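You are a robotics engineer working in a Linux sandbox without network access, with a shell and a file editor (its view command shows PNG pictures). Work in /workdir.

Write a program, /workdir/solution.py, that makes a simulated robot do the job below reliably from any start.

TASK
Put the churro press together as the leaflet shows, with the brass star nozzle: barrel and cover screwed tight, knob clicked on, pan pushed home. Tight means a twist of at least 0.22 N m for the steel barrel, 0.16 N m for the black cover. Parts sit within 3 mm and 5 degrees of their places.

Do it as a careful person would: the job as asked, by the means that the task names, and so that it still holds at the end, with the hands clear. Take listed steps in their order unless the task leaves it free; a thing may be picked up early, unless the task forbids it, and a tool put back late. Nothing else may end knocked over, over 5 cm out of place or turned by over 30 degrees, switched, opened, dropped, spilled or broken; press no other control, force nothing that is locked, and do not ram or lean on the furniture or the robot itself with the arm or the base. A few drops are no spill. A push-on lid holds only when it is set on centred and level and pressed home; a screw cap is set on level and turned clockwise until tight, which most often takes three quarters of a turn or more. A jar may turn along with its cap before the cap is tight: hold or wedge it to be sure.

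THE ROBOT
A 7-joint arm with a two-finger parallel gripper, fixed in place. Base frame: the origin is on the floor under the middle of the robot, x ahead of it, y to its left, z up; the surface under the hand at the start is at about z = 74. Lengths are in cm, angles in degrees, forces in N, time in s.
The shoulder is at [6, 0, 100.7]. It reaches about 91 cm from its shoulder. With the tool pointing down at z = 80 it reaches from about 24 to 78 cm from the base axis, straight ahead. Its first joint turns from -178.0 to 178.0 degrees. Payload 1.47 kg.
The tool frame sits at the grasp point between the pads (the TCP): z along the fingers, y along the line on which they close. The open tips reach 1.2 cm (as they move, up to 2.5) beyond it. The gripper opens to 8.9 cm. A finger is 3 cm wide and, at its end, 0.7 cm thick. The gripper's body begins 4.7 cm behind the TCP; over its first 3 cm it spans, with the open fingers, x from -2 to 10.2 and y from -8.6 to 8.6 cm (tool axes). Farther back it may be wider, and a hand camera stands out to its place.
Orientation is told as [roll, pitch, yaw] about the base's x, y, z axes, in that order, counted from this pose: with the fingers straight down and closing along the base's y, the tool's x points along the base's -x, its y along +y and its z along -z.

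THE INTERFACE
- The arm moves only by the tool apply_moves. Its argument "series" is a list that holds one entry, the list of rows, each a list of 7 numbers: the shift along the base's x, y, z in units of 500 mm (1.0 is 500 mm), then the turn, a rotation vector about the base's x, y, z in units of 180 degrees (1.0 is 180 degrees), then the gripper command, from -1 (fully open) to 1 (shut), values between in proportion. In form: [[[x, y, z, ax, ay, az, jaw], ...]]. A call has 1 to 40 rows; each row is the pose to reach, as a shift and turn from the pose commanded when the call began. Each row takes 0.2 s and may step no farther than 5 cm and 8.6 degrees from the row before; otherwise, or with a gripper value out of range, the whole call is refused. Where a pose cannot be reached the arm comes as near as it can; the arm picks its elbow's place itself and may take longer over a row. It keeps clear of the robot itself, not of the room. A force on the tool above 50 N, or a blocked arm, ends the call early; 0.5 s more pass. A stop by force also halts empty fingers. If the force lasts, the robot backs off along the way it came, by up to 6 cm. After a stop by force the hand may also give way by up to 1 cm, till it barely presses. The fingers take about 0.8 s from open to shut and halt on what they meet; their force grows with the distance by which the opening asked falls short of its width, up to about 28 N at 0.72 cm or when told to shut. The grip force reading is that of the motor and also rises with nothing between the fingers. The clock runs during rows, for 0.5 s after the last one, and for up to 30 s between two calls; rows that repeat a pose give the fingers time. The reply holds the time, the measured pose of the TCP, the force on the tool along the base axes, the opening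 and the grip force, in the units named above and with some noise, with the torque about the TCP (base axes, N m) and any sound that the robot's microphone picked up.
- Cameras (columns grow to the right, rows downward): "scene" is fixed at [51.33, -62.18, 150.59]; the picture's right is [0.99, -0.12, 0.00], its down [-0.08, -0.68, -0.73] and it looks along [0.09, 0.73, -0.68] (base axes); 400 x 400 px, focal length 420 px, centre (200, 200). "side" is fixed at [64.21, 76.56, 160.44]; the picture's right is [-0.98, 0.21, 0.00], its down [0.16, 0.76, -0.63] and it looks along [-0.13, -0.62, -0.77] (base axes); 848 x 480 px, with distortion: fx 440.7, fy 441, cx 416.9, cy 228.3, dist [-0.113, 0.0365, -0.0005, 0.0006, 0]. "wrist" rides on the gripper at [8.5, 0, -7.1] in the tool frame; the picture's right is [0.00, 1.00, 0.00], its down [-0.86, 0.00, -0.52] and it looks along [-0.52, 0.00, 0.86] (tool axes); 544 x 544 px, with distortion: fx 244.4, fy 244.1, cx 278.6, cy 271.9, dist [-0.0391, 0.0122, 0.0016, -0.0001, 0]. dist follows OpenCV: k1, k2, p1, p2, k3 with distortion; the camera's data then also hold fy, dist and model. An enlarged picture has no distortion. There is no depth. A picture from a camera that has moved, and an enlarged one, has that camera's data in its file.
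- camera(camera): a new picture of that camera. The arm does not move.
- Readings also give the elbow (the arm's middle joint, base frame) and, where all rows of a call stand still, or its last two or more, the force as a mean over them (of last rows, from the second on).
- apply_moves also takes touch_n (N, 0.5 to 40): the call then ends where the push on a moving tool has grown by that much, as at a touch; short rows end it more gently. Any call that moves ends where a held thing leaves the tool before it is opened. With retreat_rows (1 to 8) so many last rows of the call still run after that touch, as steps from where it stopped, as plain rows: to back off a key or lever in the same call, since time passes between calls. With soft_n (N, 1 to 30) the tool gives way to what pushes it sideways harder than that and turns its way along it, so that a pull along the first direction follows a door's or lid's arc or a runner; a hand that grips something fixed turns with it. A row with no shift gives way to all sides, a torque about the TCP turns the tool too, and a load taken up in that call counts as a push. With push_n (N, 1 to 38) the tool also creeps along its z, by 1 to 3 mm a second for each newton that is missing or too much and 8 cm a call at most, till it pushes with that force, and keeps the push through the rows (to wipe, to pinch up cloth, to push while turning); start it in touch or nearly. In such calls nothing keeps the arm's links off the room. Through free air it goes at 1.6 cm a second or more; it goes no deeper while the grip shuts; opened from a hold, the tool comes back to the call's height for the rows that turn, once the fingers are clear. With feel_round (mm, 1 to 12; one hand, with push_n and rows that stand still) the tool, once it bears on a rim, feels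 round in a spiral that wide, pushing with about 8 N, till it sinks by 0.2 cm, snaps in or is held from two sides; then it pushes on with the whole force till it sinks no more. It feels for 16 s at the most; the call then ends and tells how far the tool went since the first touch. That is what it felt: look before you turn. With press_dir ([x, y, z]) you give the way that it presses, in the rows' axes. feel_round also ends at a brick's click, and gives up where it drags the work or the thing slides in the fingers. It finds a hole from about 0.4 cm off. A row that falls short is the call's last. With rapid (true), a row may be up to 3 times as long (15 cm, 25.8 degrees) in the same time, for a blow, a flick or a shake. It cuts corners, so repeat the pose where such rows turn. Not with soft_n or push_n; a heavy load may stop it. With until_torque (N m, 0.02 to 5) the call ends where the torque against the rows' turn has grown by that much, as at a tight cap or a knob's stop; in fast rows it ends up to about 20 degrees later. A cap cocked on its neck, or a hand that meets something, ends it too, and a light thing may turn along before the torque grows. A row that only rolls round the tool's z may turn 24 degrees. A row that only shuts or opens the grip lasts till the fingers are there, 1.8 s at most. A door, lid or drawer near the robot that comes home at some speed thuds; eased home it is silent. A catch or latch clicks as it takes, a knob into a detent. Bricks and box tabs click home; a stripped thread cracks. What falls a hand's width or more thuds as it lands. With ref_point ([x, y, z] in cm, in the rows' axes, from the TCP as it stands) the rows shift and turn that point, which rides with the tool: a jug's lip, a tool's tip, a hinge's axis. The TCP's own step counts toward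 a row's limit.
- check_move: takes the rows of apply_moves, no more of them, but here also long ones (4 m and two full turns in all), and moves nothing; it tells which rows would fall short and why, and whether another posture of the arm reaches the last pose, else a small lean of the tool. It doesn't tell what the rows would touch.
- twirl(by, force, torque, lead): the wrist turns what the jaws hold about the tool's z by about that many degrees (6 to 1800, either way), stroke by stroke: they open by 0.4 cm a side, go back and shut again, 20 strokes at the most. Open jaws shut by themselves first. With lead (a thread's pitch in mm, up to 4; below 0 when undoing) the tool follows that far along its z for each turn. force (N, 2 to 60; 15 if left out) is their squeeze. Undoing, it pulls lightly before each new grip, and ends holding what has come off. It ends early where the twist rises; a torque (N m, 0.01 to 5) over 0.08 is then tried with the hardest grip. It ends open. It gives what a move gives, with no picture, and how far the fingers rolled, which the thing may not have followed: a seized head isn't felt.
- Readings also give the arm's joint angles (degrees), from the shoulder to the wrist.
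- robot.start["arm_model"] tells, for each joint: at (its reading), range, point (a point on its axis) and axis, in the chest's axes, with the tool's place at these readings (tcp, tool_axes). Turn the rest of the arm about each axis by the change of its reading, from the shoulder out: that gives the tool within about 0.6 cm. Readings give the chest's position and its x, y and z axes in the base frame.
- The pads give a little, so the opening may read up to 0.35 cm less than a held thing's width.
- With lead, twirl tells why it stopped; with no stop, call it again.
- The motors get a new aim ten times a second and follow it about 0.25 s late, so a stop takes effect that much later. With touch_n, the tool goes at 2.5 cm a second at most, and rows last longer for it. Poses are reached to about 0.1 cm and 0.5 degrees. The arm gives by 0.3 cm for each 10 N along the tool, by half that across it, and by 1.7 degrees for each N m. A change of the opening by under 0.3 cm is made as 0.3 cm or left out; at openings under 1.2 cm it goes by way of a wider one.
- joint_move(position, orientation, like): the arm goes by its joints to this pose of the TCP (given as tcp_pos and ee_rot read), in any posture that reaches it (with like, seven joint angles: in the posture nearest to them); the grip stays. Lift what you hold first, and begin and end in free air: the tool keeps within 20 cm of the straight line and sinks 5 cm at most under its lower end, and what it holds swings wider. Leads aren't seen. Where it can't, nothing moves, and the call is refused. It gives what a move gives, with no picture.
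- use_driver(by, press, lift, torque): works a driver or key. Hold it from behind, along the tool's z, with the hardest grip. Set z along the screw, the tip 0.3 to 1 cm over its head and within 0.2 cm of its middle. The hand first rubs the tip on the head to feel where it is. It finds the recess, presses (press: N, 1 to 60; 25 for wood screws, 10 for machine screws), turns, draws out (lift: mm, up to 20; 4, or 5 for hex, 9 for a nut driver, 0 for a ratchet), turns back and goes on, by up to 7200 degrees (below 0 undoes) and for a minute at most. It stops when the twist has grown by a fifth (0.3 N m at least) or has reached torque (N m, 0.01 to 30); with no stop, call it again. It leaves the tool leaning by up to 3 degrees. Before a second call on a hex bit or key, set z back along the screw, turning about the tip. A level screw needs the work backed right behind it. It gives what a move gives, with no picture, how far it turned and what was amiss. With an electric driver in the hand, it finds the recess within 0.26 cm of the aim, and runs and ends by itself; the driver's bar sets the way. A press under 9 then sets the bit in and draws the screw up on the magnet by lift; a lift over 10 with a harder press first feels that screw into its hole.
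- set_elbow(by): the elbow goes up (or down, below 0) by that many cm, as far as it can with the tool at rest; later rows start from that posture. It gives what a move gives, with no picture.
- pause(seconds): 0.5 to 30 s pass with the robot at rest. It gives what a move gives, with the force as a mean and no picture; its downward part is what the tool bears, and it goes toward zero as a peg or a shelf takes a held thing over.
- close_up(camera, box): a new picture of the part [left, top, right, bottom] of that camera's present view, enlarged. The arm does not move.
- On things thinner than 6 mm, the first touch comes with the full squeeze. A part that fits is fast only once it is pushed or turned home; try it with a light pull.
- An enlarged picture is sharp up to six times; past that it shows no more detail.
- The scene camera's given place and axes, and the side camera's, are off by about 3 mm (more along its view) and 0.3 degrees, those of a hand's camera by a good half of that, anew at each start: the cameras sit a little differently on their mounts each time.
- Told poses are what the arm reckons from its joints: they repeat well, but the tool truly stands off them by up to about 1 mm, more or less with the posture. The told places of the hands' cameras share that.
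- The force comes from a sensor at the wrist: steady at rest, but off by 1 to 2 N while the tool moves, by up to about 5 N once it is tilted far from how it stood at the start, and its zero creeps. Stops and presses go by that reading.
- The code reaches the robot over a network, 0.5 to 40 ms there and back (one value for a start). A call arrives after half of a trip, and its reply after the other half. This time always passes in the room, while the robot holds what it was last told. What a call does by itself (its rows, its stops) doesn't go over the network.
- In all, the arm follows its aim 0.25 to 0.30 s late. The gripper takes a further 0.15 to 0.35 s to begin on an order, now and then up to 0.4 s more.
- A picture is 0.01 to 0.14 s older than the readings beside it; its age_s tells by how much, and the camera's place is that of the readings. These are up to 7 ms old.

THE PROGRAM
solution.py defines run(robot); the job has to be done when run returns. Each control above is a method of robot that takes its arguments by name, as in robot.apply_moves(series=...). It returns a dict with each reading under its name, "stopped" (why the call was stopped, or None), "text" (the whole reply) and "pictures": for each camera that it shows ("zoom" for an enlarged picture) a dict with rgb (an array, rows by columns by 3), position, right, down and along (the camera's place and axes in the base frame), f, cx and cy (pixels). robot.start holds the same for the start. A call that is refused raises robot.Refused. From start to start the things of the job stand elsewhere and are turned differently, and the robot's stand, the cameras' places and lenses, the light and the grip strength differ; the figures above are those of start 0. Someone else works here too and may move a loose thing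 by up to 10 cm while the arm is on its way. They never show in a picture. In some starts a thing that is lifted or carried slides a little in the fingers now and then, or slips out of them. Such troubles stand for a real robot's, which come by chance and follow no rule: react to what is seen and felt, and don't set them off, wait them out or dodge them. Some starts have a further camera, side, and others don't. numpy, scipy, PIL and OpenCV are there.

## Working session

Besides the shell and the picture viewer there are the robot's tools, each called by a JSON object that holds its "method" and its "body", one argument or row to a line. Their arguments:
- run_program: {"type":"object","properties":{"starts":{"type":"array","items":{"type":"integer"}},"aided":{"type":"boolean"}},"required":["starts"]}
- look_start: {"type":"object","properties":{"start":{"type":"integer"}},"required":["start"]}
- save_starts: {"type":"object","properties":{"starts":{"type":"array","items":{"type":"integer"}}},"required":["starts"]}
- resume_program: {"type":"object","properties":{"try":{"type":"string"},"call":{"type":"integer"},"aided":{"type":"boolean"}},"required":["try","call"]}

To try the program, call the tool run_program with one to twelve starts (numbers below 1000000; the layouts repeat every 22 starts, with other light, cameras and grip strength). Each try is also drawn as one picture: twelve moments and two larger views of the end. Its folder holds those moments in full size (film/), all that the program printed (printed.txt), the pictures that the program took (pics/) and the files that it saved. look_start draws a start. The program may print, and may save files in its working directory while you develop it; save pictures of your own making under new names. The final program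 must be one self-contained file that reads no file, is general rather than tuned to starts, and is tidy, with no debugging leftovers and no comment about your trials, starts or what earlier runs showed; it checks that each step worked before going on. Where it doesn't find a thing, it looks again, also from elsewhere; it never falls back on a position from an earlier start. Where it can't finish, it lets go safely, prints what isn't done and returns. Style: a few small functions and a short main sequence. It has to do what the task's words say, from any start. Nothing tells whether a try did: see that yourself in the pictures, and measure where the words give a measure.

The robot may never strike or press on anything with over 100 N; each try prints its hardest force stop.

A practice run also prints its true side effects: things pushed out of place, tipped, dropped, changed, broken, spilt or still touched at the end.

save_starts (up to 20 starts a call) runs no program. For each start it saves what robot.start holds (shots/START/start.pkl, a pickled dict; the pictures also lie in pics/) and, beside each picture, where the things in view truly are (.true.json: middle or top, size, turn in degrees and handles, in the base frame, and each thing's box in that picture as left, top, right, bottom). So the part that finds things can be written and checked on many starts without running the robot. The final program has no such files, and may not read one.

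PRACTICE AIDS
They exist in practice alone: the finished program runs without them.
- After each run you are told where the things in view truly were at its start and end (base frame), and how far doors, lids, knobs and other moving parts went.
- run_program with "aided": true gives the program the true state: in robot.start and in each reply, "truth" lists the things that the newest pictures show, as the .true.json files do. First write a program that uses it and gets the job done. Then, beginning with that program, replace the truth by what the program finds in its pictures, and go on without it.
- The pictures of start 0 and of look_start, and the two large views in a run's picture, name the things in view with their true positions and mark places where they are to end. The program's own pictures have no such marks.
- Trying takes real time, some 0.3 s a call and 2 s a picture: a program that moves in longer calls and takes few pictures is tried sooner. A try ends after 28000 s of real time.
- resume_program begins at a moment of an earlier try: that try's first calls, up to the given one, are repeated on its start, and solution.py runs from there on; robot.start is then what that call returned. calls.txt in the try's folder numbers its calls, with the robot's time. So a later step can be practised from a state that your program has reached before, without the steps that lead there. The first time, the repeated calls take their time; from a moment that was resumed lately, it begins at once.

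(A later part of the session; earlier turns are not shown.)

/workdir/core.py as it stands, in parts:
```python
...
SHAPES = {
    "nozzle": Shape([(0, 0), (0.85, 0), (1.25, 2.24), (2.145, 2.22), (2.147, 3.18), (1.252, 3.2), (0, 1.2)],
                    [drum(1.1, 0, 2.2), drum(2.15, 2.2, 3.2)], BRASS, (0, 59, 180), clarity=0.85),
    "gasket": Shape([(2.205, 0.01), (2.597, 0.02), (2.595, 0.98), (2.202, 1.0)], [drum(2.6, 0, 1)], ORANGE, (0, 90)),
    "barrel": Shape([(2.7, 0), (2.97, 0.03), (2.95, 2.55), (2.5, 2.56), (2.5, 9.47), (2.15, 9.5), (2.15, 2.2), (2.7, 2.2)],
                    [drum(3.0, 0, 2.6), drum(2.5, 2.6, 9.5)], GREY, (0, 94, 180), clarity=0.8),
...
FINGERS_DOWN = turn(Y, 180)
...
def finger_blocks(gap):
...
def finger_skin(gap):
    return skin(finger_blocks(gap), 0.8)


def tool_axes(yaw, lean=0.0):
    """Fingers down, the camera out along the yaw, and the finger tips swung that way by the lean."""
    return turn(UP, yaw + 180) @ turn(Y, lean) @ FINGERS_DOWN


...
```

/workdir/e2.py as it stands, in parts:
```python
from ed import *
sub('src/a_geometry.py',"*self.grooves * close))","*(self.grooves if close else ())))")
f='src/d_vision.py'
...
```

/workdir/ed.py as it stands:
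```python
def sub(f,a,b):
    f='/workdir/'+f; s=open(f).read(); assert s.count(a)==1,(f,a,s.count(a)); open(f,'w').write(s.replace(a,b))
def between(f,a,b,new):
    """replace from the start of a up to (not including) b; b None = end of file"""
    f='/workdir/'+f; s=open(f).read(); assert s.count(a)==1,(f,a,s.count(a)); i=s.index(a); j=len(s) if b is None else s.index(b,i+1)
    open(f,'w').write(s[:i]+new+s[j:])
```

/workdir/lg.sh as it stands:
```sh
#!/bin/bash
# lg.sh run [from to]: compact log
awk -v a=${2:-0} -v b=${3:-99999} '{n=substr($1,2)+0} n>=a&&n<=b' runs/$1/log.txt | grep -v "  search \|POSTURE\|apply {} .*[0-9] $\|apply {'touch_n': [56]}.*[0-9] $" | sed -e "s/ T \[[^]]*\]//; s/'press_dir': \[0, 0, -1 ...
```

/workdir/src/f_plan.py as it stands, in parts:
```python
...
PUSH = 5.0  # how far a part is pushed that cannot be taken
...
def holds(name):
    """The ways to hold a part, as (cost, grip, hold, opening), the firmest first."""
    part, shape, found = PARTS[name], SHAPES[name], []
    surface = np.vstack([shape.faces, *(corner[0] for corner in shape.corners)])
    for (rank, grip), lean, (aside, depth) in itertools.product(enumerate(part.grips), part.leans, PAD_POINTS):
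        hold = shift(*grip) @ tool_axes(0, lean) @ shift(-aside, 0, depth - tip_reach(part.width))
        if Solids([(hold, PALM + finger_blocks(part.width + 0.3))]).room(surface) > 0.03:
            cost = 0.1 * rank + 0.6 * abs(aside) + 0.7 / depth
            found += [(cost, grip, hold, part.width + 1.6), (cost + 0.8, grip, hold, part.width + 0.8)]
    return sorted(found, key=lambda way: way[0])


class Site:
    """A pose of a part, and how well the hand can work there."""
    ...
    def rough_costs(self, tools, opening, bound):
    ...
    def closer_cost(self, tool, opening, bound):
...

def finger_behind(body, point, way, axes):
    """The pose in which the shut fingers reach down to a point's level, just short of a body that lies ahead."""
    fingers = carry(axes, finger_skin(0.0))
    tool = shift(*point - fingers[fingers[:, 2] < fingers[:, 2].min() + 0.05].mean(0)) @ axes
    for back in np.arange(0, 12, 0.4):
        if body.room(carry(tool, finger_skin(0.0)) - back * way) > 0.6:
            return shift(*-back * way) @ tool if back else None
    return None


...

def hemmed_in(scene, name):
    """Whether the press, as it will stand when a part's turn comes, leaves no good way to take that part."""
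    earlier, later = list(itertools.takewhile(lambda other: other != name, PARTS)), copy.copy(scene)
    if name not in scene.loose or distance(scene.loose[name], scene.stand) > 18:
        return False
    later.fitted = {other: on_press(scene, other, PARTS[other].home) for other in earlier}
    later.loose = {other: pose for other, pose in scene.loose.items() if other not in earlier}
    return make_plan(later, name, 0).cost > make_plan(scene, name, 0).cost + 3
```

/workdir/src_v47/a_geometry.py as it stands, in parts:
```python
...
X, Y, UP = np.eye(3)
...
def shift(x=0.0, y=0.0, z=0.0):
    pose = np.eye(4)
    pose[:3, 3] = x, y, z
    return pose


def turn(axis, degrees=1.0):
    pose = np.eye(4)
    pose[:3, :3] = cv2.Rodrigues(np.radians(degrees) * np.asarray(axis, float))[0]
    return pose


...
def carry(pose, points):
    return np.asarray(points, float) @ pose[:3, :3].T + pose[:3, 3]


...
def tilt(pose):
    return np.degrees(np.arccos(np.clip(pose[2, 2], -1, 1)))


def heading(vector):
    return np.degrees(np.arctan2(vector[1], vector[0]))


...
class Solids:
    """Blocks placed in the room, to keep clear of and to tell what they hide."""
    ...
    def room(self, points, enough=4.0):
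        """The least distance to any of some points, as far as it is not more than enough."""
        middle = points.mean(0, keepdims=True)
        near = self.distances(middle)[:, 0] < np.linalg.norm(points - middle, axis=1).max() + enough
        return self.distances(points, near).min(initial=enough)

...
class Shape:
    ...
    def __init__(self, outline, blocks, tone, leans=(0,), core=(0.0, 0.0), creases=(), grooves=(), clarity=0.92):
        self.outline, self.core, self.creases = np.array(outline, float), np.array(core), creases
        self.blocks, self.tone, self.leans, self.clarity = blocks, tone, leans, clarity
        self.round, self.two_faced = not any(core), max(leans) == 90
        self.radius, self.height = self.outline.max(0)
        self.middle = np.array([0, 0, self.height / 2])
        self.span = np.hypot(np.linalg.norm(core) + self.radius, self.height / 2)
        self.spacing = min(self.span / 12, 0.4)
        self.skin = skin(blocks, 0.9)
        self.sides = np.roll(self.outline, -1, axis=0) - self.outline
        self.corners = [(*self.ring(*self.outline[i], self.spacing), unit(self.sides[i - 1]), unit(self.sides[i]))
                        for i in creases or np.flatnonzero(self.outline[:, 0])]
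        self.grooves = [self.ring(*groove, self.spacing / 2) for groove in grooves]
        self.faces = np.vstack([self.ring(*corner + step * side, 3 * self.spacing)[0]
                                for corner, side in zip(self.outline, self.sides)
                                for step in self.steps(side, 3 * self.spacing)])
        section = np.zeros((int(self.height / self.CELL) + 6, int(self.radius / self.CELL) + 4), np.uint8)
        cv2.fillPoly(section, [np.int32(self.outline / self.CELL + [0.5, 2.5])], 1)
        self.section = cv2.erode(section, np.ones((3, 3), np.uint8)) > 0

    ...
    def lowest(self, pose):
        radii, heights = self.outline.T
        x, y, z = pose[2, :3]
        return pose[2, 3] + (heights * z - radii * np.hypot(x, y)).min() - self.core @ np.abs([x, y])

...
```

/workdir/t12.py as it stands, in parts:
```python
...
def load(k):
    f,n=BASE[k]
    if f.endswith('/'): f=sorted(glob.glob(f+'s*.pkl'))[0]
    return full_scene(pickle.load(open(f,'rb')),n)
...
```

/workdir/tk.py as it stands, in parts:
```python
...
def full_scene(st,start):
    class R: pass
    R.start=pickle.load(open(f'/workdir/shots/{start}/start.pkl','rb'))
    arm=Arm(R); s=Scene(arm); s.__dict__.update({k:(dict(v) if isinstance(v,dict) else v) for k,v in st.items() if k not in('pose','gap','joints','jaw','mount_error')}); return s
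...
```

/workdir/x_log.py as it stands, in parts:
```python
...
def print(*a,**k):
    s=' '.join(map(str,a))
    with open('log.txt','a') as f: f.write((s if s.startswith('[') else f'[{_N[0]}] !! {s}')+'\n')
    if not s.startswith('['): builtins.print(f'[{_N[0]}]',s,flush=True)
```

{"method": "run_program", "body": {
  "starts": [62,63,64,65,66,67,68,69,70,71,72,73]
}}

```text
start 62: the program ran to its end; ended at 661 s after 332 calls; force stops 0; side effects: none; picture: runs/052_start62/film.png
truly, at the start (base frame, cm): brass star nozzle middle [55.2, 47.2, 75.6], turned 29.0 degrees; orange gasket middle [48.5, 26.0, 74.5], turned 117.0 degrees; white plunger middle [65.5, -3.2, 80.5], turned -177.0 degrees; wooden palm disc middle [60.7, -13.9, 74.7], turned 80.0 degrees; steel drip pan middle [68.6, -25.1, 74.9], turned 13.0 degrees; steel barrel middle [67.3, 25.5, 76.8], turned -70.0 degrees; black cover middle [75.1, -3.2, 74.8], turned 4.0 degrees; red knob middle [60.1, -21.3, 75.1], turned 106.0 degrees
truly, at the end (base frame, cm): brass star nozzle middle [66.0, 10.0, 80.8], turned 48.0 degrees; orange gasket middle [63.6, 8.7, 75.7], turned 59.0 degrees; white plunger middle [65.5, -3.2, 80.5], turned -177.0 degrees; wooden palm disc middle [60.7, -13.9, 74.7], turned 80.0 degrees; steel drip pan middle [68.6, -25.1, 74.9], turned 13.0 degrees; steel barrel middle [67.3, 25.5, 76.8], turned -70.0 degrees; black cover middle [75.1, -3.2, 74.8], turned 4.0 degrees; red knob middle [60.1, -21.3, 75.1], turned 106.0 degrees; plain steel nozzle middle [58.0, 28.2, 76.0], turned -90.0 degrees; nozzle block middle [58.0, 32.0, 75.3], turned -90.0 degrees
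[51] Setback: test drop of the nozzle.
[126] Setback: test drop of the gasket.
[188] Setback: no way to get at the gasket.
[257] Setback: no way to get at the gasket.
[326] Setback: no way to get at the gasket.
[332] Not done: gasket, barrel, plunger, cover, disc, knob, pan.

start 63: the program ran to its end; ended at 1009 s after 516 calls; force stops 0; side effects: none; picture: runs/052_start63/film.png
truly, at the start (base frame, cm): brass star nozzle middle [56.9, 9.9, 76.2], turned -11.0 degrees; orange gasket middle [78.6, 7.6, 74.5], turned 69.0 degrees; white plunger middle [60.8, -18.0, 80.5], turned -100.0 degrees; wooden palm disc middle [63.5, -8.8, 74.7], turned 154.0 degrees; steel drip pan middle [72.6, -20.8, 74.9], turned -157.0 degrees; steel barrel middle [69.5, 22.0, 76.8], turned -93.0 degrees; black cover middle [44.6, -19.6, 74.8], turned 129.0 degrees; red knob middle [63.1, -24.0, 75.1], turned -122.0 degrees; plain steel nozzle middle [58.0, 23.2, 76.0], turned -90.0 degrees; nozzle block middle [58.0, 27.0, 75.3], turned -90.0 degrees
truly, at the end (base frame, cm): brass star nozzle middle [66.0, 5.0, 80.8], turned -26.0 degrees; orange gasket middle [66.0, 5.0, 81.9], turned 106.0 degrees; white plunger middle [66.0, 5.0, 88.9], turned -85.0 degrees; wooden palm disc middle [66.0, 4.9, 93.6], turned 157.0 degrees; steel drip pan middle [64.0, 5.0, 75.5], turned -90.0 degrees; steel barrel middle [66.0, 5.0, 85.1], turned -112.0 degrees; black cover middle [66.0, 5.0, 89.6], turned 164.0 degrees; red knob middle [66.0, 5.0, 95.5], turned -121.0 degrees; plain steel nozzle middle [58.0, 23.2, 76.0], turned -90.0 degrees; nozzle block middle [58.0, 27.0, 75.3], turned -90.0 degrees
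[81] Setback: test drop of the gasket.
[289] Setback: test drop of the disc.
[350] Setback: test drop of the knob.
[421] Setback: no clear way for the arm.
[428] Setback: test drop of the pan.
[458] Setback: no clear way for the arm.
[516] The churro press is put together.

start 64: the program ran to its end; ended at 1520 s after 785 calls; force stops 0; side effects: none; picture: runs/052_start64/film.png
truly, at the start (base frame, cm): brass star nozzle middle [65.1, 9.1, 76.2], turned -67.0 degrees; orange gasket middle [83.8, 9.9, 74.5], turned -9.0 degrees; white plunger middle [50.3, 2.6, 80.5], turned -107.0 degrees; wooden palm disc middle [54.6, -12.5, 74.7], turned 133.0 degrees; steel drip pan middle [59.8, -32.2, 74.9], turned -105.0 degrees; steel barrel middle [47.4, 21.7, 76.8], turned -131.0 degrees; black cover middle [76.7, -6.4, 74.8], turned 141.0 degrees; red knob middle [79.1, -17.9, 75.1], turned 127.0 degrees
truly, at the end (base frame, cm): brass star nozzle middle [71.0, 10.0, 80.8], turned -57.0 degrees; orange gasket middle [71.0, 10.0, 81.9], turned 62.0 degrees; white plunger middle [71.0, 10.0, 88.9], turned -116.0 degrees; wooden palm disc middle [71.0, 10.0, 93.6], turned 97.0 degrees; steel drip pan middle [69.0, 10.1, 75.5], turned 89.0 degrees; steel barrel middle [71.0, 10.0, 85.1], turned 120.0 degrees; black cover middle [71.0, 10.0, 89.6], turned 134.0 degrees; red knob middle [71.0, 10.0, 95.5], turned -127.0 degrees; plain steel nozzle middle [63.0, 28.2, 76.0], turned -90.0 degrees; nozzle block middle [63.0, 32.0, 75.3], turned -90.0 degrees
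[89] Setback: test drop of the nozzle.
[305] Setback: the arm was stopped on its way: the held thing left the tool; the commanded pose is now the measured one.
[404] Setback: test drop of the plunger.
[510] Setback: test drop of the disc.
[574] Setback: test drop of the knob.
[726] Setback: test drop of the pan.
[785] The churro press is put together.

start 65: the program ran to its end; ended at 1264 s after 662 calls; force stops 0; side effects: none; picture: runs/052_start65/film.png
truly, at the start (base frame, cm): brass star nozzle middle [64.5, 37.9, 75.6], turned -21.0 degrees; orange gasket middle [57.6, -16.8, 74.5], turned 142.0 degrees; white plunger middle [70.7, -25.2, 80.5], turned -157.0 degrees; wooden palm disc middle [77.6, -3.6, 74.7], turned -6.0 degrees; steel drip pan middle [76.0, -13.6, 74.9], turned -1.0 degrees; steel barrel middle [67.1, 27.0, 76.8], turned 110.0 degrees; black cover middle [48.6, -21.6, 74.8], turned -105.0 degrees; red knob middle [63.6, -39.7, 75.1], turned 142.0 degrees; nozzle block middle [58.0, 22.0, 75.3], turned -90.0 degrees; plain steel nozzle middle [58.0, 18.2, 76.0], turned -90.0 degrees
truly, at the end (base frame, cm): brass star nozzle middle [66.0, 0.0, 80.8], turned 49.0 degrees; orange gasket middle [66.0, 0.0, 81.9], turned -111.0 degrees; white plunger middle [66.0, 0.0, 88.9], turned -95.0 degrees; wooden palm disc middle [66.0, 0.1, 93.6], turned -48.0 degrees; steel drip pan middle [64.0, 0.0, 75.5], turned -89.0 degrees; steel barrel middle [66.0, 0.0, 85.1], turned 170.0 degrees; black cover middle [66.0, 0.0, 89.6], turned -42.0 degrees; red knob middle [66.0, 0.0, 95.5], turned 164.0 degrees; plain steel nozzle middle [58.0, 18.2, 76.0], turned -90.0 degrees; nozzle block middle [58.0, 22.0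, 75.3], turned -90.0 degrees
[40] Setback: the nozzle is not where it was.
[131] Setback: test drop of the gasket.
[280] Setback: test drop of the plunger.
[451] Setback: test drop of the knob.
[563] Setback: test drop of the pan.
[662] The churro press is put together.

start 66: the program ran to its end; ended at 1292 s after 678 calls; force stops 0; side effects: none; picture: runs/052_start66/film.png
truly, at the start (base frame, cm): brass star nozzle middle [55.3, 50.2, 75.6], turned 137.0 degrees; orange gasket middle [76.7, 12.5, 74.5], turned 154.0 degrees; white plunger middle [59.1, -27.2, 80.5], turned -50.0 degrees; wooden palm disc middle [55.0, 19.8, 74.7], turned 4.0 degrees; steel drip pan middle [55.4, -7.2, 74.9], turned -111.0 degrees; steel barrel middle [70.1, 24.2, 76.8], turned -139.0 degrees; black cover middle [68.2, -5.4, 74.8], turned -55.0 degrees; red knob middle [48.1, 19.0, 75.1], turned -101.0 degrees; plain steel nozzle middle [58.0, 28.2, 76.0], turned -90.0 degrees; nozzle block middle [58.0, 32.0, 75.3], turned -90.0 degrees
truly, at the end (base frame, cm): brass star nozzle middle [66.0, 9.9, 80.8], turned 116.0 degrees; orange gasket middle [66.0, 9.9, 81.9], turned 107.0 degrees; white plunger middle [66.0, 10.0, 88.9], turned 149.0 degrees; wooden palm disc middle [66.0, 10.0, 93.6], turned -71.0 degrees; steel drip pan middle [64.0, 9.9, 75.5], turned 90.0 degrees; steel barrel middle [66.0, 10.0, 85.1], turned 80.0 degrees; black cover middle [66.0, 10.0, 89.6], turned -163.0 degrees; red knob middle [66.0, 10.0, 95.5], turned -100.0 degrees; plain steel nozzle middle [58.0, 28.2, 76.0], turned -90.0 degrees; nozzle block middle [57.9, 32.1, 75.3], turned -90.0 degrees
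[48] Setback: test drop of the nozzle.
[117] Setback: test drop of the gasket.
[153] Setback: the gasket is not where it was.
[261] Setback: test drop of the barrel.
[369] Setback: test drop of the plunger.
[434] Setback: test drop of the cover.
[678] The churro press is put together.

start 67: the program ran to its end; ended at 1224 s after 644 calls; force stops 0; side effects: none; picture: runs/052_start67/film.png
truly, at the start (base frame, cm): brass star nozzle middle [47.3, 22.4, 75.6], turned -85.0 degrees; orange gasket middle [81.3, 12.5, 74.5], turned 65.0 degrees; white plunger middle [53.8, 6.1, 80.5], turned 155.0 degrees; wooden palm disc middle [82.0, 21.2, 74.7], turned -84.0 degrees; steel drip pan middle [68.6, -1.8, 74.9], turned 93.0 degrees; steel barrel middle [74.4, 37.8, 76.8], turned 72.0 degrees; black cover middle [45.1, -6.0, 74.8], turned -82.0 degrees; red knob middle [65.6, -25.8, 75.1], turned 30.0 degrees
truly, at the end (base frame, cm): brass star nozzle middle [71.0, 15.0, 80.8], turned 120.0 degrees; orange gasket middle [71.0, 15.1, 81.9], turned 116.0 degrees; white plunger middle [71.0, 15.0, 88.9], turned 131.0 degrees; wooden palm disc middle [71.0, 15.0, 93.6], turned -136.0 degrees; steel drip pan middle [69.0, 15.0, 75.5], turned 90.0 degrees; steel barrel middle [71.0, 15.0, 85.1], turned -126.0 degrees; black cover middle [71.0, 15.0, 89.6], turned -43.0 degrees; red knob middle [71.0, 15.0, 95.5], turned 61.0 degrees; plain steel nozzle middle [63.0, 33.2, 76.0], turned -90.0 degrees; nozzle block middle [63.0, 37.0, 75.3], turned -90.0 degrees
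[70] Setback: the nozzle is not where it was.
[273] Setback: test drop of the barrel.
[388] Setback: test drop of the plunger.
[454] Setback: test drop of the cover.
[587] Setback: test drop of the pan.
[644] The churro press is put together.

start 68: the program ran to its end; ended at 1207 s after 623 calls; force stops 0; side effects: none; picture: runs/052_start68/film.png
truly, at the start (base frame, cm): brass star nozzle middle [79.7, 27.8, 75.6], turned 100.0 degrees; orange gasket middle [81.6, 9.3, 74.5], turned 123.0 degrees; white plunger middle [63.7, -20.1, 80.5], turned -114.0 degrees; wooden palm disc middle [53.1, -16.8, 74.7], turned 164.0 degrees; steel drip pan middle [47.7, -36.3, 74.9], turned 115.0 degrees; steel barrel middle [68.1, 15.3, 76.8], turned 159.0 degrees; black cover middle [40.8, -17.9, 74.8], turned -37.0 degrees; red knob middle [48.6, 2.6, 75.1], turned -76.0 degrees; plain steel nozzle middle [58.0, 18.2, 76.0], turned -90.0 degrees; nozzle block middle [58.0, 22.0, 75.3], turned -90.0 degrees
truly, at the end (base frame, cm): brass star nozzle middle [65.9, 0.0, 80.8], turned -146.0 degrees; orange gasket middle [66.0, 0.0, 81.9], turned 40.0 degrees; white plunger middle [66.0, 0.0, 88.9], turned -99.0 degrees; wooden palm disc middle [66.0, 0.0, 93.6], turned 175.0 degrees; steel drip pan middle [64.0, 0.0, 75.5], turned 90.0 degrees; steel barrel middle [66.0, 0.0, 85.1], turned -144.0 degrees; black cover middle [66.0, 0.0, 89.6], turned -86.0 degrees; red knob middle [66.0, 0.0, 95.5], turned -45.0 degrees; plain steel nozzle middle [58.0, 18.2, 76.0], turned -90.0 degrees; nozzle block middle [58.1, 22.0, 75.3], turned -89.0 degrees
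[51] Setback: test drop of the nozzle.
[127] Setback: the arm was stopped on its way: the held thing left the tool; the commanded pose is now the measured one.
[362] Setback: test drop of the cover.
[385] Setback: joint_move was refused: it found no way there; nothing moved.
[445] Setback: test drop of the disc.
[508] Setback: test drop of the knob.
[623] The churro press is put together.

start 69: the program ran to its end; ended at 2025 s after 1075 calls; force stops 0; side effects: none; picture: runs/052_start69/film.png
truly, at the start (base frame, cm): brass star nozzle middle [46.9, 23.0, 75.6], turned -72.0 degrees; orange gasket middle [65.1, 50.1, 74.5], turned 46.0 degrees; white plunger middle [69.3, 24.2, 80.5], turned -170.0 degrees; wooden palm disc middle [44.2, -6.0, 74.7], turned 124.0 degrees; steel drip pan middle [68.3, -6.6, 74.9], turned 16.0 degrees; steel barrel middle [65.4, 36.4, 76.8], turned -91.0 degrees; black cover middle [79.4, 1.5, 74.8], turned 79.0 degrees; red knob middle [59.3, -23.3, 75.1], turned 157.0 degrees; plain steel nozzle middle [58.0, 28.2, 76.0], turned -90.0 degrees; nozzle block middle [58.0, 32.0, 75.3], turned -90.0 degrees
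truly, at the end (base frame, cm): brass star nozzle middle [65.9, 10.0, 80.8], turned -82.0 degrees; orange gasket middle [66.0, 10.0, 81.9], turned 102.0 degrees; white plunger middle [66.0, 10.0, 88.9], turned -121.0 degrees; wooden palm disc middle [66.0, 10.0, 93.6], turned 88.0 degrees; steel drip pan middle [64.0, 10.0, 75.5], turned 90.0 degrees; steel barrel middle [66.0, 10.0, 85.1], turned 87.0 degrees; black cover middle [66.0, 10.0, 89.6], turned 30.0 degrees; red knob middle [66.0, 10.0, 95.5], turned 166.0 degrees; plain steel nozzle middle [58.0, 28.2, 76.0], turned -90.0 degrees; nozzle block middle [58.0, 32.0, 75.3], turned -90.0 degrees
[162] Setback: the arm was stopped on its way: the held thing left the tool; the commanded pose is now the measured one.
[264] Setback: the arm was stopped on its way: the held thing left the tool; the commanded pose is now the measured one.
[367] Setback: test drop of the plunger.
[480] Setback: test drop of the cover.
[564] Setback: the cover is nowhere to be seen.
[630] Setback: the arm was stopped on its way: the held thing left the tool; the commanded pose is now the measured one.
[719] Setback: test drop of the disc.
[780] Setback: test drop of the knob.
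[957] Setback: the pan has slipped out.
[988] Setback: the arm was stopped on its way: the held thing left the tool; the commanded pose is now the measured one.
[1022] Setback: the arm was stopped on its way: the held thing left the tool; the commanded pose is now the measured one.
[1075] The churro press is put together.

start 70: the program ran to its end; ended at 1299 s after 692 calls; force stops 0; side effects: none; picture: runs/052_start70/film.png
truly, at the start (base frame, cm): brass star nozzle middle [60.3, 29.3, 75.6], turned 57.0 degrees; orange gasket middle [74.0, 3.2, 74.5], turned -47.0 degrees; white plunger middle [81.1, 25.8, 80.5], turned -134.0 degrees; wooden palm disc middle [52.5, 9.7, 74.7], turned 170.0 degrees; steel drip pan middle [56.4, -2.8, 74.9], turned 149.0 degrees; steel barrel middle [73.4, 43.0, 76.8], turned -8.0 degrees; black cover middle [74.5, -16.4, 74.8], turned -74.0 degrees; red knob middle [70.8, 9.9, 75.1], turned -3.0 degrees; plain steel nozzle middle [58.0, 38.2, 76.0], turned -90.0 degrees
truly, at the end (base frame, cm): brass star nozzle middle [66.0, 20.0, 80.8], turned -126.0 degrees; orange gasket middle [66.0, 20.0, 81.9], turned -52.0 degrees; white plunger middle [66.0, 20.0, 88.9], turned -45.0 degrees; wooden palm disc middle [66.0, 20.0, 93.6], turned 176.0 degrees; steel drip pan middle [64.0, 20.1, 75.5], turned -91.0 degrees; steel barrel middle [66.0, 20.0, 85.1], turned -73.0 degrees; black cover middle [66.0, 20.0, 89.6], turned -8.0 degrees; red knob middle [66.0, 20.0, 95.5], turned -14.0 degrees; plain steel nozzle middle [58.0, 38.2, 76.0], turned -90.0 degrees; nozzle block middle [58.0, 42.0, 75.3], turned -90.0 degrees
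[54] Setback: test drop of the nozzle.
[208] Setback: the arm was stopped on its way: the held thing left the tool; the commanded pose is now the measured one.
[210] Setback: the arm was stopped on its way: the held thing left the tool; the commanded pose is now the measured one.
[246] Setback: the barrel has slipped.
[358] Setback: test drop of the plunger.
[527] Setback: test drop of the knob.
[558] Setback: no way to get at the knob.
[596] Setback: the arm was stopped on its way: the held thing left the tool; the commanded pose is now the measured one.
[692] The churro press is put together.

start 71: the program ran to its end; ended at 1492 s after 803 calls; force stops 0; side effects: none; picture: runs/052_start71/film.png
truly, at the start (base frame, cm): brass star nozzle middle [38.0, 13.3, 75.6], turned 3.0 degrees; orange gasket middle [67.1, -8.8, 74.5], turned 107.0 degrees; white plunger middle [77.7, -17.6, 80.5], turned -34.0 degrees; wooden palm disc middle [52.2, -6.3, 74.7], turned 114.0 degrees; steel drip pan middle [56.6, -32.5, 74.9], turned 86.0 degrees; steel barrel middle [74.1, 17.3, 76.8], turned -38.0 degrees; black cover middle [77.2, -6.4, 74.8], turned 11.0 degrees; red knob middle [59.0, -19.2, 75.1], turned 76.0 degrees; plain steel nozzle middle [58.0, 23.2, 76.0], turned -90.0 degrees; nozzle block middle [58.0, 27.0, 75.3], turned -90.0 degrees
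truly, at the end (base frame, cm): brass star nozzle middle [66.0, 5.0, 80.8], turned 85.0 degrees; orange gasket middle [66.0, 5.0, 81.9], turned 105.0 degrees; white plunger middle [66.0, 5.0, 88.9], turned 72.0 degrees; wooden palm disc middle [66.1, 5.0, 93.6], turned 135.0 degrees; steel drip pan middle [64.0, 5.0, 75.5], turned -90.0 degrees; steel barrel middle [66.0, 5.0, 85.1], turned 157.0 degrees; black cover middle [66.0, 5.0, 89.6], turned 167.0 degrees; red knob middle [66.0, 5.0, 95.5], turned 120.0 degrees; plain steel nozzle middle [58.0, 23.2, 76.0], turned -90.0 degrees; nozzle block middle [58.0, 27.0, 75.3], turned -90.0 degrees
[49] Setback: test drop of the nozzle.
[169] Setback: the barrel has slipped.
[287] Setback: test drop of the plunger.
[327] Setback: the plunger has slipped.
[449] Setback: test drop of the cover.
[607] Setback: test drop of the disc.
[702] Setback: test drop of the pan.
[742] Setback: the pan has slipped.
[803] The churro press is put together.

start 72: the program ran to its end; ended at 1837 s after 1045 calls; force stops 0; side effects: ch cover is still touched; picture: runs/052_start72/film.png
truly, at the start (base frame, cm): brass star nozzle middle [59.5, 6.4, 76.2], turned -152.0 degrees; orange gasket middle [73.4, 18.9, 74.5], turned -154.0 degrees; white plunger middle [66.4, -12.7, 80.5], turned -144.0 degrees; wooden palm disc middle [75.9, 9.2, 74.7], turned 78.0 degrees; steel drip pan middle [78.6, -32.7, 74.9], turned 104.0 degrees; steel barrel middle [69.2, 35.0, 76.8], turned 62.0 degrees; black cover middle [57.1, -7.5, 74.8], turned 108.0 degrees; red knob middle [74.3, -21.0, 75.1], turned -136.0 degrees
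truly, at the end (base frame, cm): brass star nozzle middle [65.9, 5.0, 80.8], turned -55.0 degrees; orange gasket middle [66.0, 5.0, 81.9], turned -173.0 degrees; white plunger middle [66.0, 5.0, 88.9], turned -129.0 degrees; wooden palm disc middle [75.9, 9.2, 74.7], turned 78.0 degrees; steel drip pan middle [78.6, -32.7, 74.9], turned 104.0 degrees; steel barrel middle [66.0, 5.0, 85.1], turned 61.0 degrees; black cover middle [18.5, 10.6, 75.3], turned 0.0 degrees; red knob middle [74.3, -21.0, 75.1], turned -136.0 degrees; plain steel nozzle middle [58.0, 23.2, 76.0], turned -90.0 degrees; nozzle block middle [58.0, 27.0, 75.3], turned -90.0 degrees
[87] Setback: test drop of the nozzle.
[281] Setback: test drop of the barrel.
[417] Setback: test drop of the cover.
[475] Setback: joint_move was refused: it found no way there; nothing moved.
[511] Setback: joint_move was refused: it found no way there; nothing moved.
[558] Setback: joint_move was refused: it found no way there; nothing moved.
[582] Setback: joint_move was refused: it found no way there; nothing moved.
[770] Setback: the cover is nowhere to be seen.
[842] Setback: joint_move was refused: it found no way there; nothing moved.
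[1040] Setback: the cover is nowhere to be seen.
[1045] Not done: cover, disc, knob, pan.

start 73: the program ran to its end; ended at 1167 s after 609 calls; force stops 0; side effects: none; picture: runs/052_start73/film.png
truly, at the start (base frame, cm): brass star nozzle middle [57.3, 39.6, 75.6], turned -38.0 degrees; orange gasket middle [47.2, 25.1, 74.5], turned -72.0 degrees; white plunger middle [69.6, -15.9, 80.5], turned 61.0 degrees; wooden palm disc middle [69.8, -24.5, 74.7], turned -138.0 degrees; steel drip pan middle [55.7, -34.1, 74.9], turned 46.0 degrees; steel barrel middle [74.4, 23.8, 76.8], turned 56.0 degrees; black cover middle [66.5, -39.2, 74.8], turned 100.0 degrees; red knob middle [52.8, -20.8, 75.1], turned 59.0 degrees
truly, at the end (base frame, cm): brass star nozzle middle [66.0, 0.0, 80.8], turned -115.0 degrees; orange gasket middle [66.1, 0.0, 81.9], turned -45.0 degrees; white plunger middle [66.0, 0.0, 88.9], turned 75.0 degrees; wooden palm disc middle [66.0, -0.1, 93.6], turned -68.0 degrees; steel drip pan middle [64.0, 0.1, 75.5], turned 90.0 degrees; steel barrel middle [66.0, 0.0, 85.1], turned -89.0 degrees; black cover middle [66.0, 0.0, 89.6], turned 154.0 degrees; red knob middle [66.0, 0.0, 95.5], turned 94.0 degrees; plain steel nozzle middle [58.0, 18.2, 76.0], turned -89.0 degrees; nozzle block middle [57.9, 21.9, 75.3], turned -89.0 degrees
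[50] Setback: test drop of the nozzle.
[159] Setback: test drop of the gasket.
[235] Setback: test drop of the barrel.
[453] Setback: test drop of the disc.
[551] Setback: test drop of the pan.
[609] The churro press is put together.
```

```bash
cd /workdir && ./lg.sh 052_start62 120 190 | cut -c1-170; echo; ./lg.sh 052_start72 410 600 | cut -c1-170; ls runs/052_start62/r1*.jpg runs/052_start62/m18*.jpg runs/052_start72/r[45]*.jpg
```

```text
[123] FORCED DROP gasket [62.1 8.73 86.05]
[125] pause {'seconds': 0.5} [61.49 10.75 88.6 ] F [-0.2 0.2 0.3] gap 2.36 0.1 
[126] !! Setback: test drop of the gasket.
[127] pause {'seconds': 1.5} [61.49 10.75 88.59] F [-0.2 0.4 0. ] gap 0.0 22.8 
[127] == move gasket cpu 37 t 200.1
[137] STOCK {'gasket': None}
[150] STUDY gasket 0.54 spot [62.45 8.22 75.09] mid [62.58 8.21 75.31] tilt 9 low 0.44 off 0.62 views 3
[156] measure gasket 1.00 at [62.6 8.16 74.83] d [-0.03 0. 0.01] turn [ 0.09 -0.13 0.28]
[156] PLAN gasket NONE
[156] PUSH gasket (array([57.61, 6.01, 77.43]), array([61.94, 8.51, 77.43]), 55, 0)
[160] apply {'touch_n': 4} [57.67 6.03 77.4 ] F [-2.8 -0.1 1.3] gap 0.0 20.3 
[161] apply {'touch_n': 8} [59.82 7.31 77.49] F [-3.7 -0.3 1.8] gap 0.0 20.3 TOUCH
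[162] == move gasket cpu 50 t 256.5
[181] STUDY gasket 0.47 spot [64.31 9.25 75.37] mid [63.66 8.56 75.54] tilt 14 low 0.46 off 1.08 views 3
[188] measure gasket 1.06 at [63.69 8.57 75.06] d [-0.07 -0.02 0.01] turn [-0.14 0.78 0.09]
[188] PLAN gasket NONE
[188] PUSH gasket None
[188] !! Setback: no way to get at the gasket.
[189] pause {'seconds': 1.5} [57.93 7.77 80.27] F [-2.5 0.8 1.3] gap 8.89 0.0 
[189] == move gasket cpu 62 t 303.5

[410] apply {'touch_n': 15} [57.1 -7.38 79.3 ] F [ 0.4 0.2 -0.3] gap 5.66 27.6 
[410] == fit cover cpu 208 t 797.4
[414] FORCED DROP cover [60.35 -0.05 94.86]
[415] apply {} [60.33 -0.02 96.34] F [0.2 0.1 0.2] gap 7.18 0.0 heard: thud, thud
[416] pause {'seconds': 0.5} [60.32 -0.02 96.34] F [0.2 0.1 0.2] gap 7.18 0.0 
[417] !! Setback: test drop of the cover.
[418] pause {'seconds': 1.5} [60.33 -0.02 96.34] F [0.2 0. 0.2] gap 0.0 19.7 
[418] == move cover cpu 209 t 808.3
[426] STOCK {'cover': (19.6, 10.3, 90, 0.45)}
[434] STUDY cover 0.00 spot [32.73 1.8 76.89] mid [31.78 1.85 76.64] tilt 60 low -0.27 off 1.68 views 3
[442] STOCK {'cover': None}
[453] STUDY cover 0.01 spot [47.28 35.07 76.89] mid [50.93 33.58 78.7 ] tilt 90 low 1.81 off 1.81 views 3
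[473] REFUSED joint_move {'position': [22.24897091264156, -20.483957959329224, 96.32090460121667], 'orientation': [0.0005034269033662078, 9.302356513617303, 137.366113807
[475] REFUSED joint_move {'position': [27.358985896550912, -23.633917654215786, 99.43148098681661], 'orientation': [0.9556832925690805, 16.60153379550174, 138.34624970673
[475] !! Setback: joint_move was refused: it found no way there; nothing moved.
[476] pause {'seconds': 1.5} [ 33.09 -26.09 102.51] F [0.5 0. 0.3] gap 8.89 0.1 
[476] == move cover cpu 237 t 900.0
[490] STOCK {'cover': None}
[498] STUDY cover 0.03 spot [26.86 37.5 74.85] mid [23.41 37.52 76.46] tilt 121 low -0.45 off 1.84 views 3
[509] REFUSED joint_move {'position': [22.17050413660204, -20.51566767925233, 96.32090597576118], 'orientation': [0.0005089428877489507, 9.302368975082159, 137.2210468501
[511] REFUSED joint_move {'position': [27.280218937719148, -23.701264665289322, 99.42664659877528], 'orientation': [1.0162420979235924, 16.527196117275597, 138.2547718973
[511] !! Setback: joint_move was refused: it found no way there; nothing moved.
[512] pause {'seconds': 1.5} [ 33.08 -26.07 102.51] F [0.6 0.3 0.3] gap 8.89 0.0 
[512] == move cover cpu 256 t 959.4
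[526] STOCK {'cover': (19.1, 12.7, 90, 0.41)}
[534] STUDY cover 0.03 spot [26.7 37.63 74.85] mid [23.4 37.44 76.47] tilt 120 low -0.43 off 1.82 views 3
[547] STUDY cover 0.19 spot [70.83 70.44 76.89] mid [72.51 70.65 78.7 ] tilt 90 low 1.81 off 1.81 views 2
[556] REFUSED joint_move {'position': [22.40926668483167, -20.66204957565143, 96.32090569368182], 'orientation': [0.00046624762443617967, 9.302226676568678, 137.323984833
[558] REFUSED joint_move {'position': [27.465312847251063, -23.789436502832096, 99.39996056232268], 'orientation': [1.0586054143695753, 16.555231565132914, 138.2587364072
[558] !! Setback: joint_move was refused: it found no way there; nothing moved.
[559] pause {'seconds': 1.5} [ 33.15 -26.17 102.46] F [0.6 0.4 0.2] gap 8.89 0.2 
[559] == move cover cpu 278 t 1034.9
[580] REFUSED joint_move {'position': [22.2700065273743, -20.563595278223076, 96.32090024046413], 'orientation': [0.000491497979390504, 9.302315532643066, 137.28233001052
[582] REFUSED joint_move {'position': [27.355504723293436, -23.71693147154147, 99.42898902801656], 'orientation': [1.0344737659345902, 16.490560319843315, 138.24277781857
[582] !! Setback: joint_move was refused: it found no way there; nothing moved.
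[583] pause {'seconds': 1.5} [ 33.16 -26.03 102.53] F [1. 0.4 0.3] gap 8.89 0.1 
[583] == move cover cpu 287 t 1069.2
runs/052_start62/m188_gasket.jpg
runs/052_start62/r150_gasket.jpg
runs/052_start62/r181_gasket.jpg
runs/052_start72/r434_cover.jpg
runs/052_start72/r453_cover.jpg
runs/052_start72/r498_cover.jpg
runs/052_start72/r534_cover.jpg
runs/052_start72/r547_cover.jpg
```

View /workdir/runs/052_start72/film.png

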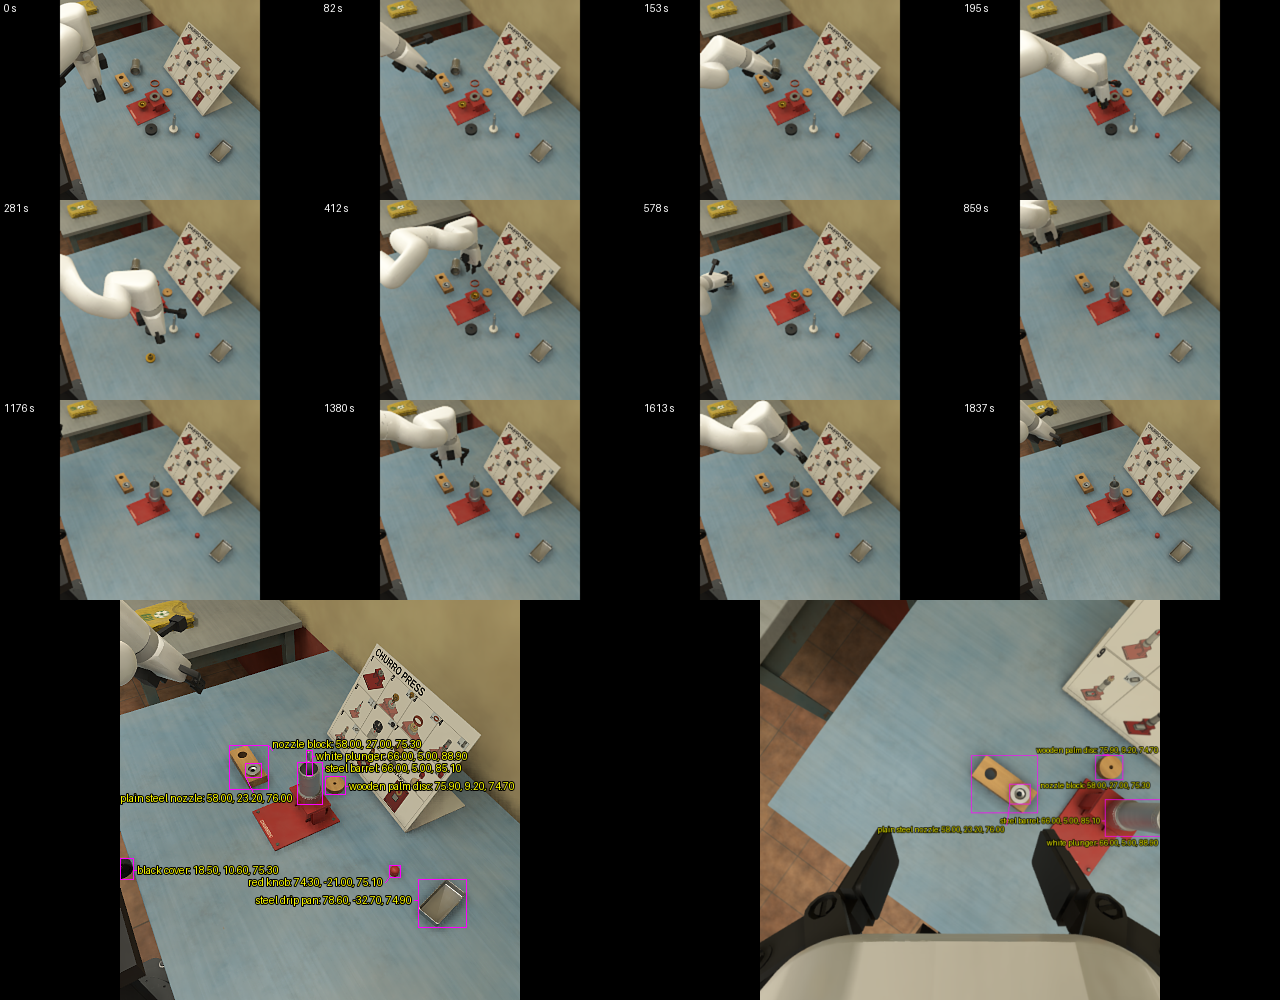

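```bash
cd /workdir && python3 - <<'E'
import cv2,numpy as np
a=cv2.imread('runs/052_start62/r150_gasket.jpg'); b=cv2.imread('runs/052_start62/r181_gasket.jpg')
cv2.imwrite('v/a.png',cv2.resize(np.vstack([a,b]),None,fx=0.8,fy=0.8))
E
./lg.sh 052_start70 520 660 | grep -v "pause\|touch_n': [345]}\|touch_n': 15}"| cut -c1-170; echo; ./lg.sh 052_start69 475 640 | grep -v "pause\|touch_n': [345]}\|touch_n': 15}"| cut -c1-170
```

```text
[523] == fit knob cpu 134 t 1002.1
[524] FORCED DROP knob [72.16 10.2 94.97]
[525] apply {} [72.18 10.24 96.54] F [0.3 0.3 0.4] gap 3.67 0.0 heard: thud
[527] !! Setback: test drop of the knob.
[528] == move knob cpu 135 t 1010.3
[537] STOCK {'knob': None}
[549] STUDY knob 0.28 spot [67.82 17.22 75.69] mid [68.08 17.61 79.28] tilt 74 low 3.95 off 3.94 views 3
[558] measure knob 0.48 at [69.03 17.95 79.09] d [-0.11 0.17 0.05] turn [ 0.4 -3.28 6.93]
[558] PLAN knob NONE
[558] PUSH knob None
[558] !! Setback: no way to get at the knob.
[559] == move knob cpu 159 t 1070.8
[572] STOCK {'knob': (37.5, 3.2, 0, 0.75), 'pan': (56.3, -2.9, 0, 0.81), 'nozzle block': (58.0, 42.1, 0, 0.49)}
[584] STUDY knob 0.69 spot [37.54 3.18 75.1 ] mid [37.67 3.16 75.1 ] tilt 1 low -0.01 off 0.02 views 3
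[584] PLAN knob cost 2.5 final True from [37.67 3.16 74. ] tilt 0 pick[lean 0 cam 0] put[lean 0 cam 44] goal [65.91 20.08 94.45] tcp [ 0. -0. 2.68] open 3.8
[588] measure knob 1.05 at [37.68 3.15 74. ] d [ 0.01 -0.01 0. ] 
[593] == fit knob cpu 178 t 1133.3
[596] joint {} [57.44 12.08 94.88] F [ 0.2 -0.1 0.1] gap 0.0 21.0 heard: thud | stopped: the held thing left the tool
[596] !! Setback: the arm was stopped on its way: the held thing left the tool
[597] == move knob cpu 178 t 1139.3
[606] STOCK {'knob': (82.6, 5.4, 0, 0.8)}
[622] STUDY knob 0.72 spot [82.63 5.3 75.1 ] mid [82.64 5.36 75.02] tilt 1 low -0.09 off 0.10 views 3
[622] PLAN knob cost 3.2 final True from [82.64 5.36 74. ] tilt 0 pick[lean 20 cam 0] put[lean 20 cam -16] goal [65.91 20.08 94.45] tcp [ 0.23 -0. 3.14] open 3.8
[629] measure knob 1.04 at [82.65 5.39 74. ] d [0.01 0.02 0. ] 
[634] == fit knob cpu 193 t 1199.8
[640] measure knob held 1.06 at [62.08 21.28 97.54] d [ 0.01 -0.09 -0.04] turn [ 0.21 -0.53 0.02]
[641] measure plunger 1.08 at [65.94 20.05 91.94] d [ 0.03 -0.03 0.14] turn [ 0. -0. -0.]
[645] set_on foot [ 0.08 -0. 20.49]
[651] apply {'push_n': 10, } [65.1 20.43 98.95] F [-1.8 -0.6 10. ] gap 0.0 21.8 
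[652] apply {'push_n': 20, } [65.06 20.4 98.84] F [-6.4 -2.2 19.7] gap 0.0 21.8 heard: snap
[655] measure knob 1.04 at [65.94 20.07 94.44] d [ 0.02 -0. 0.09] turn [-0.23 -0.43 -0.01]
[655] == move pan cpu 194 t 1232.5

[477] FORCED DROP cover [79.5 1.81 92.1 ]
[478] apply {} [79.26 1.81 93.85] F [ 0.7 -0.7 0.9] gap 7.03 0.1 heard: thud
[480] !! Setback: test drop of the cover.
[481] == move cover cpu 136 t 897.4
[492] STOCK {'cover': (79.0, 2.7, 0, 0.82)}
[515] STUDY cover 0.01 spot [66.02 10.22 76. ] mid [65.43 7.76 79.52] tilt 48 low 2.84 off 3.76 views 3
[532] STUDY cover 0.12 spot [66.03 6.72 81.5 ] mid [66.2 10.13 81.59] tilt 9 low 6.37 off 6.58 views 3
[550] STUDY cover 0.07 spot [66.02 13.72 81.5 ] mid [67.47 16.34 77.23] tilt 92 low 0.32 off 0.30 views 3
[564] STUDY cover 0.04 spot [44.13 -2.68 74.85] mid [44.48 -5.67 75.77] tilt 166 low 0.28 off 1.65 views 3
[564] !! Setback: the cover is nowhere to be seen.
[565] == move cover cpu 244 t 1061.4
[575] STOCK {'cover': (78.8, 2.9, 0, 0.8), 'disc': (44.2, -5.8, 0, 0.68), 'knob': (59.4, -23.0, 0, 0.75), 'pan': (68.1, -6.4, 0, 0.72), 'nozzle block': (58.0, 32.3, 0, 0.
[586] STUDY cover 0.71 spot [78.83 2.86 74.85] mid [79. 2.74 74.9 ] tilt 1 low 0.02 off 0.09 views 2
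[586] PLAN cover cost 19.6 final False from [79. 2.74 74. ] tilt 0 pick[lean 10 cam 30] put[lean 10 cam 64] goal [44. 30. 74.] tcp [-0.25 0. 2.53] open 7.4
[591] measure cover 0.97 at [78.96 2.76 74. ] d [-0.03 0.02 0. ] 
[603] measure cover held 1.02 at [43.98 30.05 78.14] d [ 0.06 -0.04 -0.07] turn [-0.08 0.19 -0. ]
[607] == move cover cpu 272 t 1149.9
[619] STUDY cover 0.51 spot [44. 30. 74.85] mid [43.98 30.13 74.94] tilt 2 low 0.01 off 0.18 views 3
[619] PLAN cover cost 1.6 final True from [43.98 30.13 74. ] tilt 0 pick[lean 0 cam 30] put[lean 0 cam -15] goal [66.02 10.22 89.35] tcp [ 0. -0. 2.3] open 7.4
[623] measure cover 1.06 at [44.01 30.1 74. ] d [ 0.03 -0.04 0. ] turn [ 0. 0. -0.05]
[628] == fit cover cpu 281 t 1186.2
[630] joint {} [44.05 30.1 81.96] F [ 0.3 -0.7 0.5] gap 3.18 1.9 stopped: the held thing left the tool
[630] !! Setback: the arm was stopped on its way: the held thing left the tool
[631] == move cover cpu 281 t 1189.7
[639] STOCK {'cover': (43.6, 29.3, 0, 0.63)}
```

View /workdir/v/a.png

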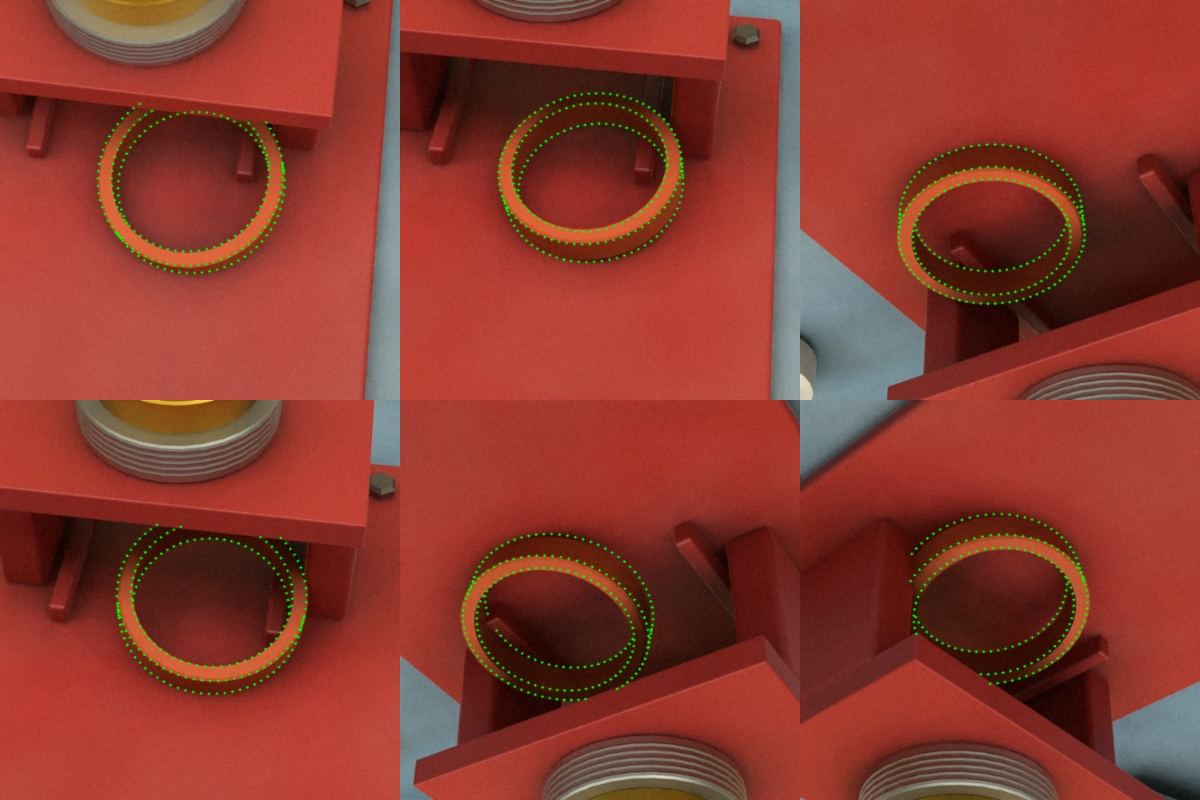

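```bash
cd /workdir && python3 - <<'E'
from ed import *
sub('src/a_geometry.py','''        section = np.zeros(''','''        self.surface = np.vstack([self.faces, *(corner[0] for corner in self.corners)])
        section = np.zeros(''')
sub('src/f_plan.py','''    surface = np.vstack([shape.faces, *(corner[0] for corner in shape.corners)])
''','')
sub('src/f_plan.py','''.room(surface) > 0.03''','''.room(shape.surface) > 0.03''')
between('src/f_plan.py','def finger_behind','def hemmed_in','''def finger_behind(surface, point, way, axes):
    """The pose in which the shut fingers reach down to a point's level, just short of a surface that lies ahead."""
    fingers = carry(axes, finger_skin(0.0))
    tool = shift(*point - fingers[fingers[:, 2] < fingers[:, 2].min() + 0.05].mean(0)) @ axes
    solids = Solids([(tool, finger_blocks(0.0))])
    for back in np.arange(0, 15, 0.3):
        if solids.room(surface + back * way) > 0.5:
            return shift(*-back * way) @ tool if back else None
    return None


def make_push(scene, name):
    """Poses of the tool between which its shut fingers push a part, or draw a hollow one, to an easier place."""
    shape, lying, choices = SHAPES[name], scene.loose[name], []
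    site, surface = Site(scene, name, [lying]), carry(lying, shape.surface)
    site.width, foot = 0.0, np.r_[carry(lying, shape.middle)[:2], shape.lowest(lying)]
    for yaw in range(0, 360, 30):
        way, aside = turn(UP, yaw)[:3, :2].T
        rooms = [site.neighbours.room(surface + step * way) for step in np.linspace(0, PUSH, 5)]
        if min(rooms) > min(rooms[0] - 0.4, 0.3):
            gain = rooms[-1] + np.subtract(*((np.hypot(*(foot + step * way)[:2]) - 55) ** 2 / 40 for step in (0, PUSH)))
            front = foot + 0.7 * ((surface - foot) @ way).max() * way
            choices += [(abs(off) + height - 2 * gain + (lean / 35) ** 2, front + off * shape.span * aside + height * UP,
                         way, tool_axes(turned, lean))
                        for off in (0, -0.2, 0.2, -0.6, 0.6) for height in (0.3, 0.9)
                        for turned in range(0, 360, 45) for lean in (0, 30, 55)]
    bound, push = np.inf, None
    for cost, point, way, axes in sorted(choices, key=lambda choice: choice[0]):
        if cost < bound and (start := finger_behind(surface, point, way, axes)) is not None:
            tools = np.array([shift(*step * way) @ start for step in (0, PUSH / 2, PUSH)])
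            cost += site.rough_costs(tools, 0.0, 20).max()
            if cost < bound and (cost := cost + max(site.closer_cost(tool, 0.0, 20) for tool in tools)) < bound:
                bound, push = cost, tools[::2]
    return push


''')
E
./build.sh; cat > t13.py <<'E'
from tk import *
for f,n in (('runs/052_start62/m156.pkl',18),('runs/052_start62/m188.pkl',18)):
    d=pickle.load(open(f,'rb')); s=full_scene(d['state'],n); s.loose['gasket']=d['fit']; t0=time.time()
    p=make_push(s,'gasket')
    print(carry(d['fit'],SHAPES['gasket'].middle), None if p is None else (p[0][:3,3],(p[1]-p[0])[:3,3],round(tilt(p[0]@FINGERS_DOWN)),round(heading(np.cross(p[0][:3,1],-UP)))),time.time()-t0)
E
python3 t13.py
```

```text
[62.547  8.209 75.321] (array([61.682,  8.209, 77.433]), array([-5.,  0.,  0.]), 55, 0) 4.241914749145508
[63.585  8.55  75.544] (array([61.638,  8.684, 78.074]), array([-4.33, -2.5 ,  0.  ]), 55, 0) 4.753374814987183
```

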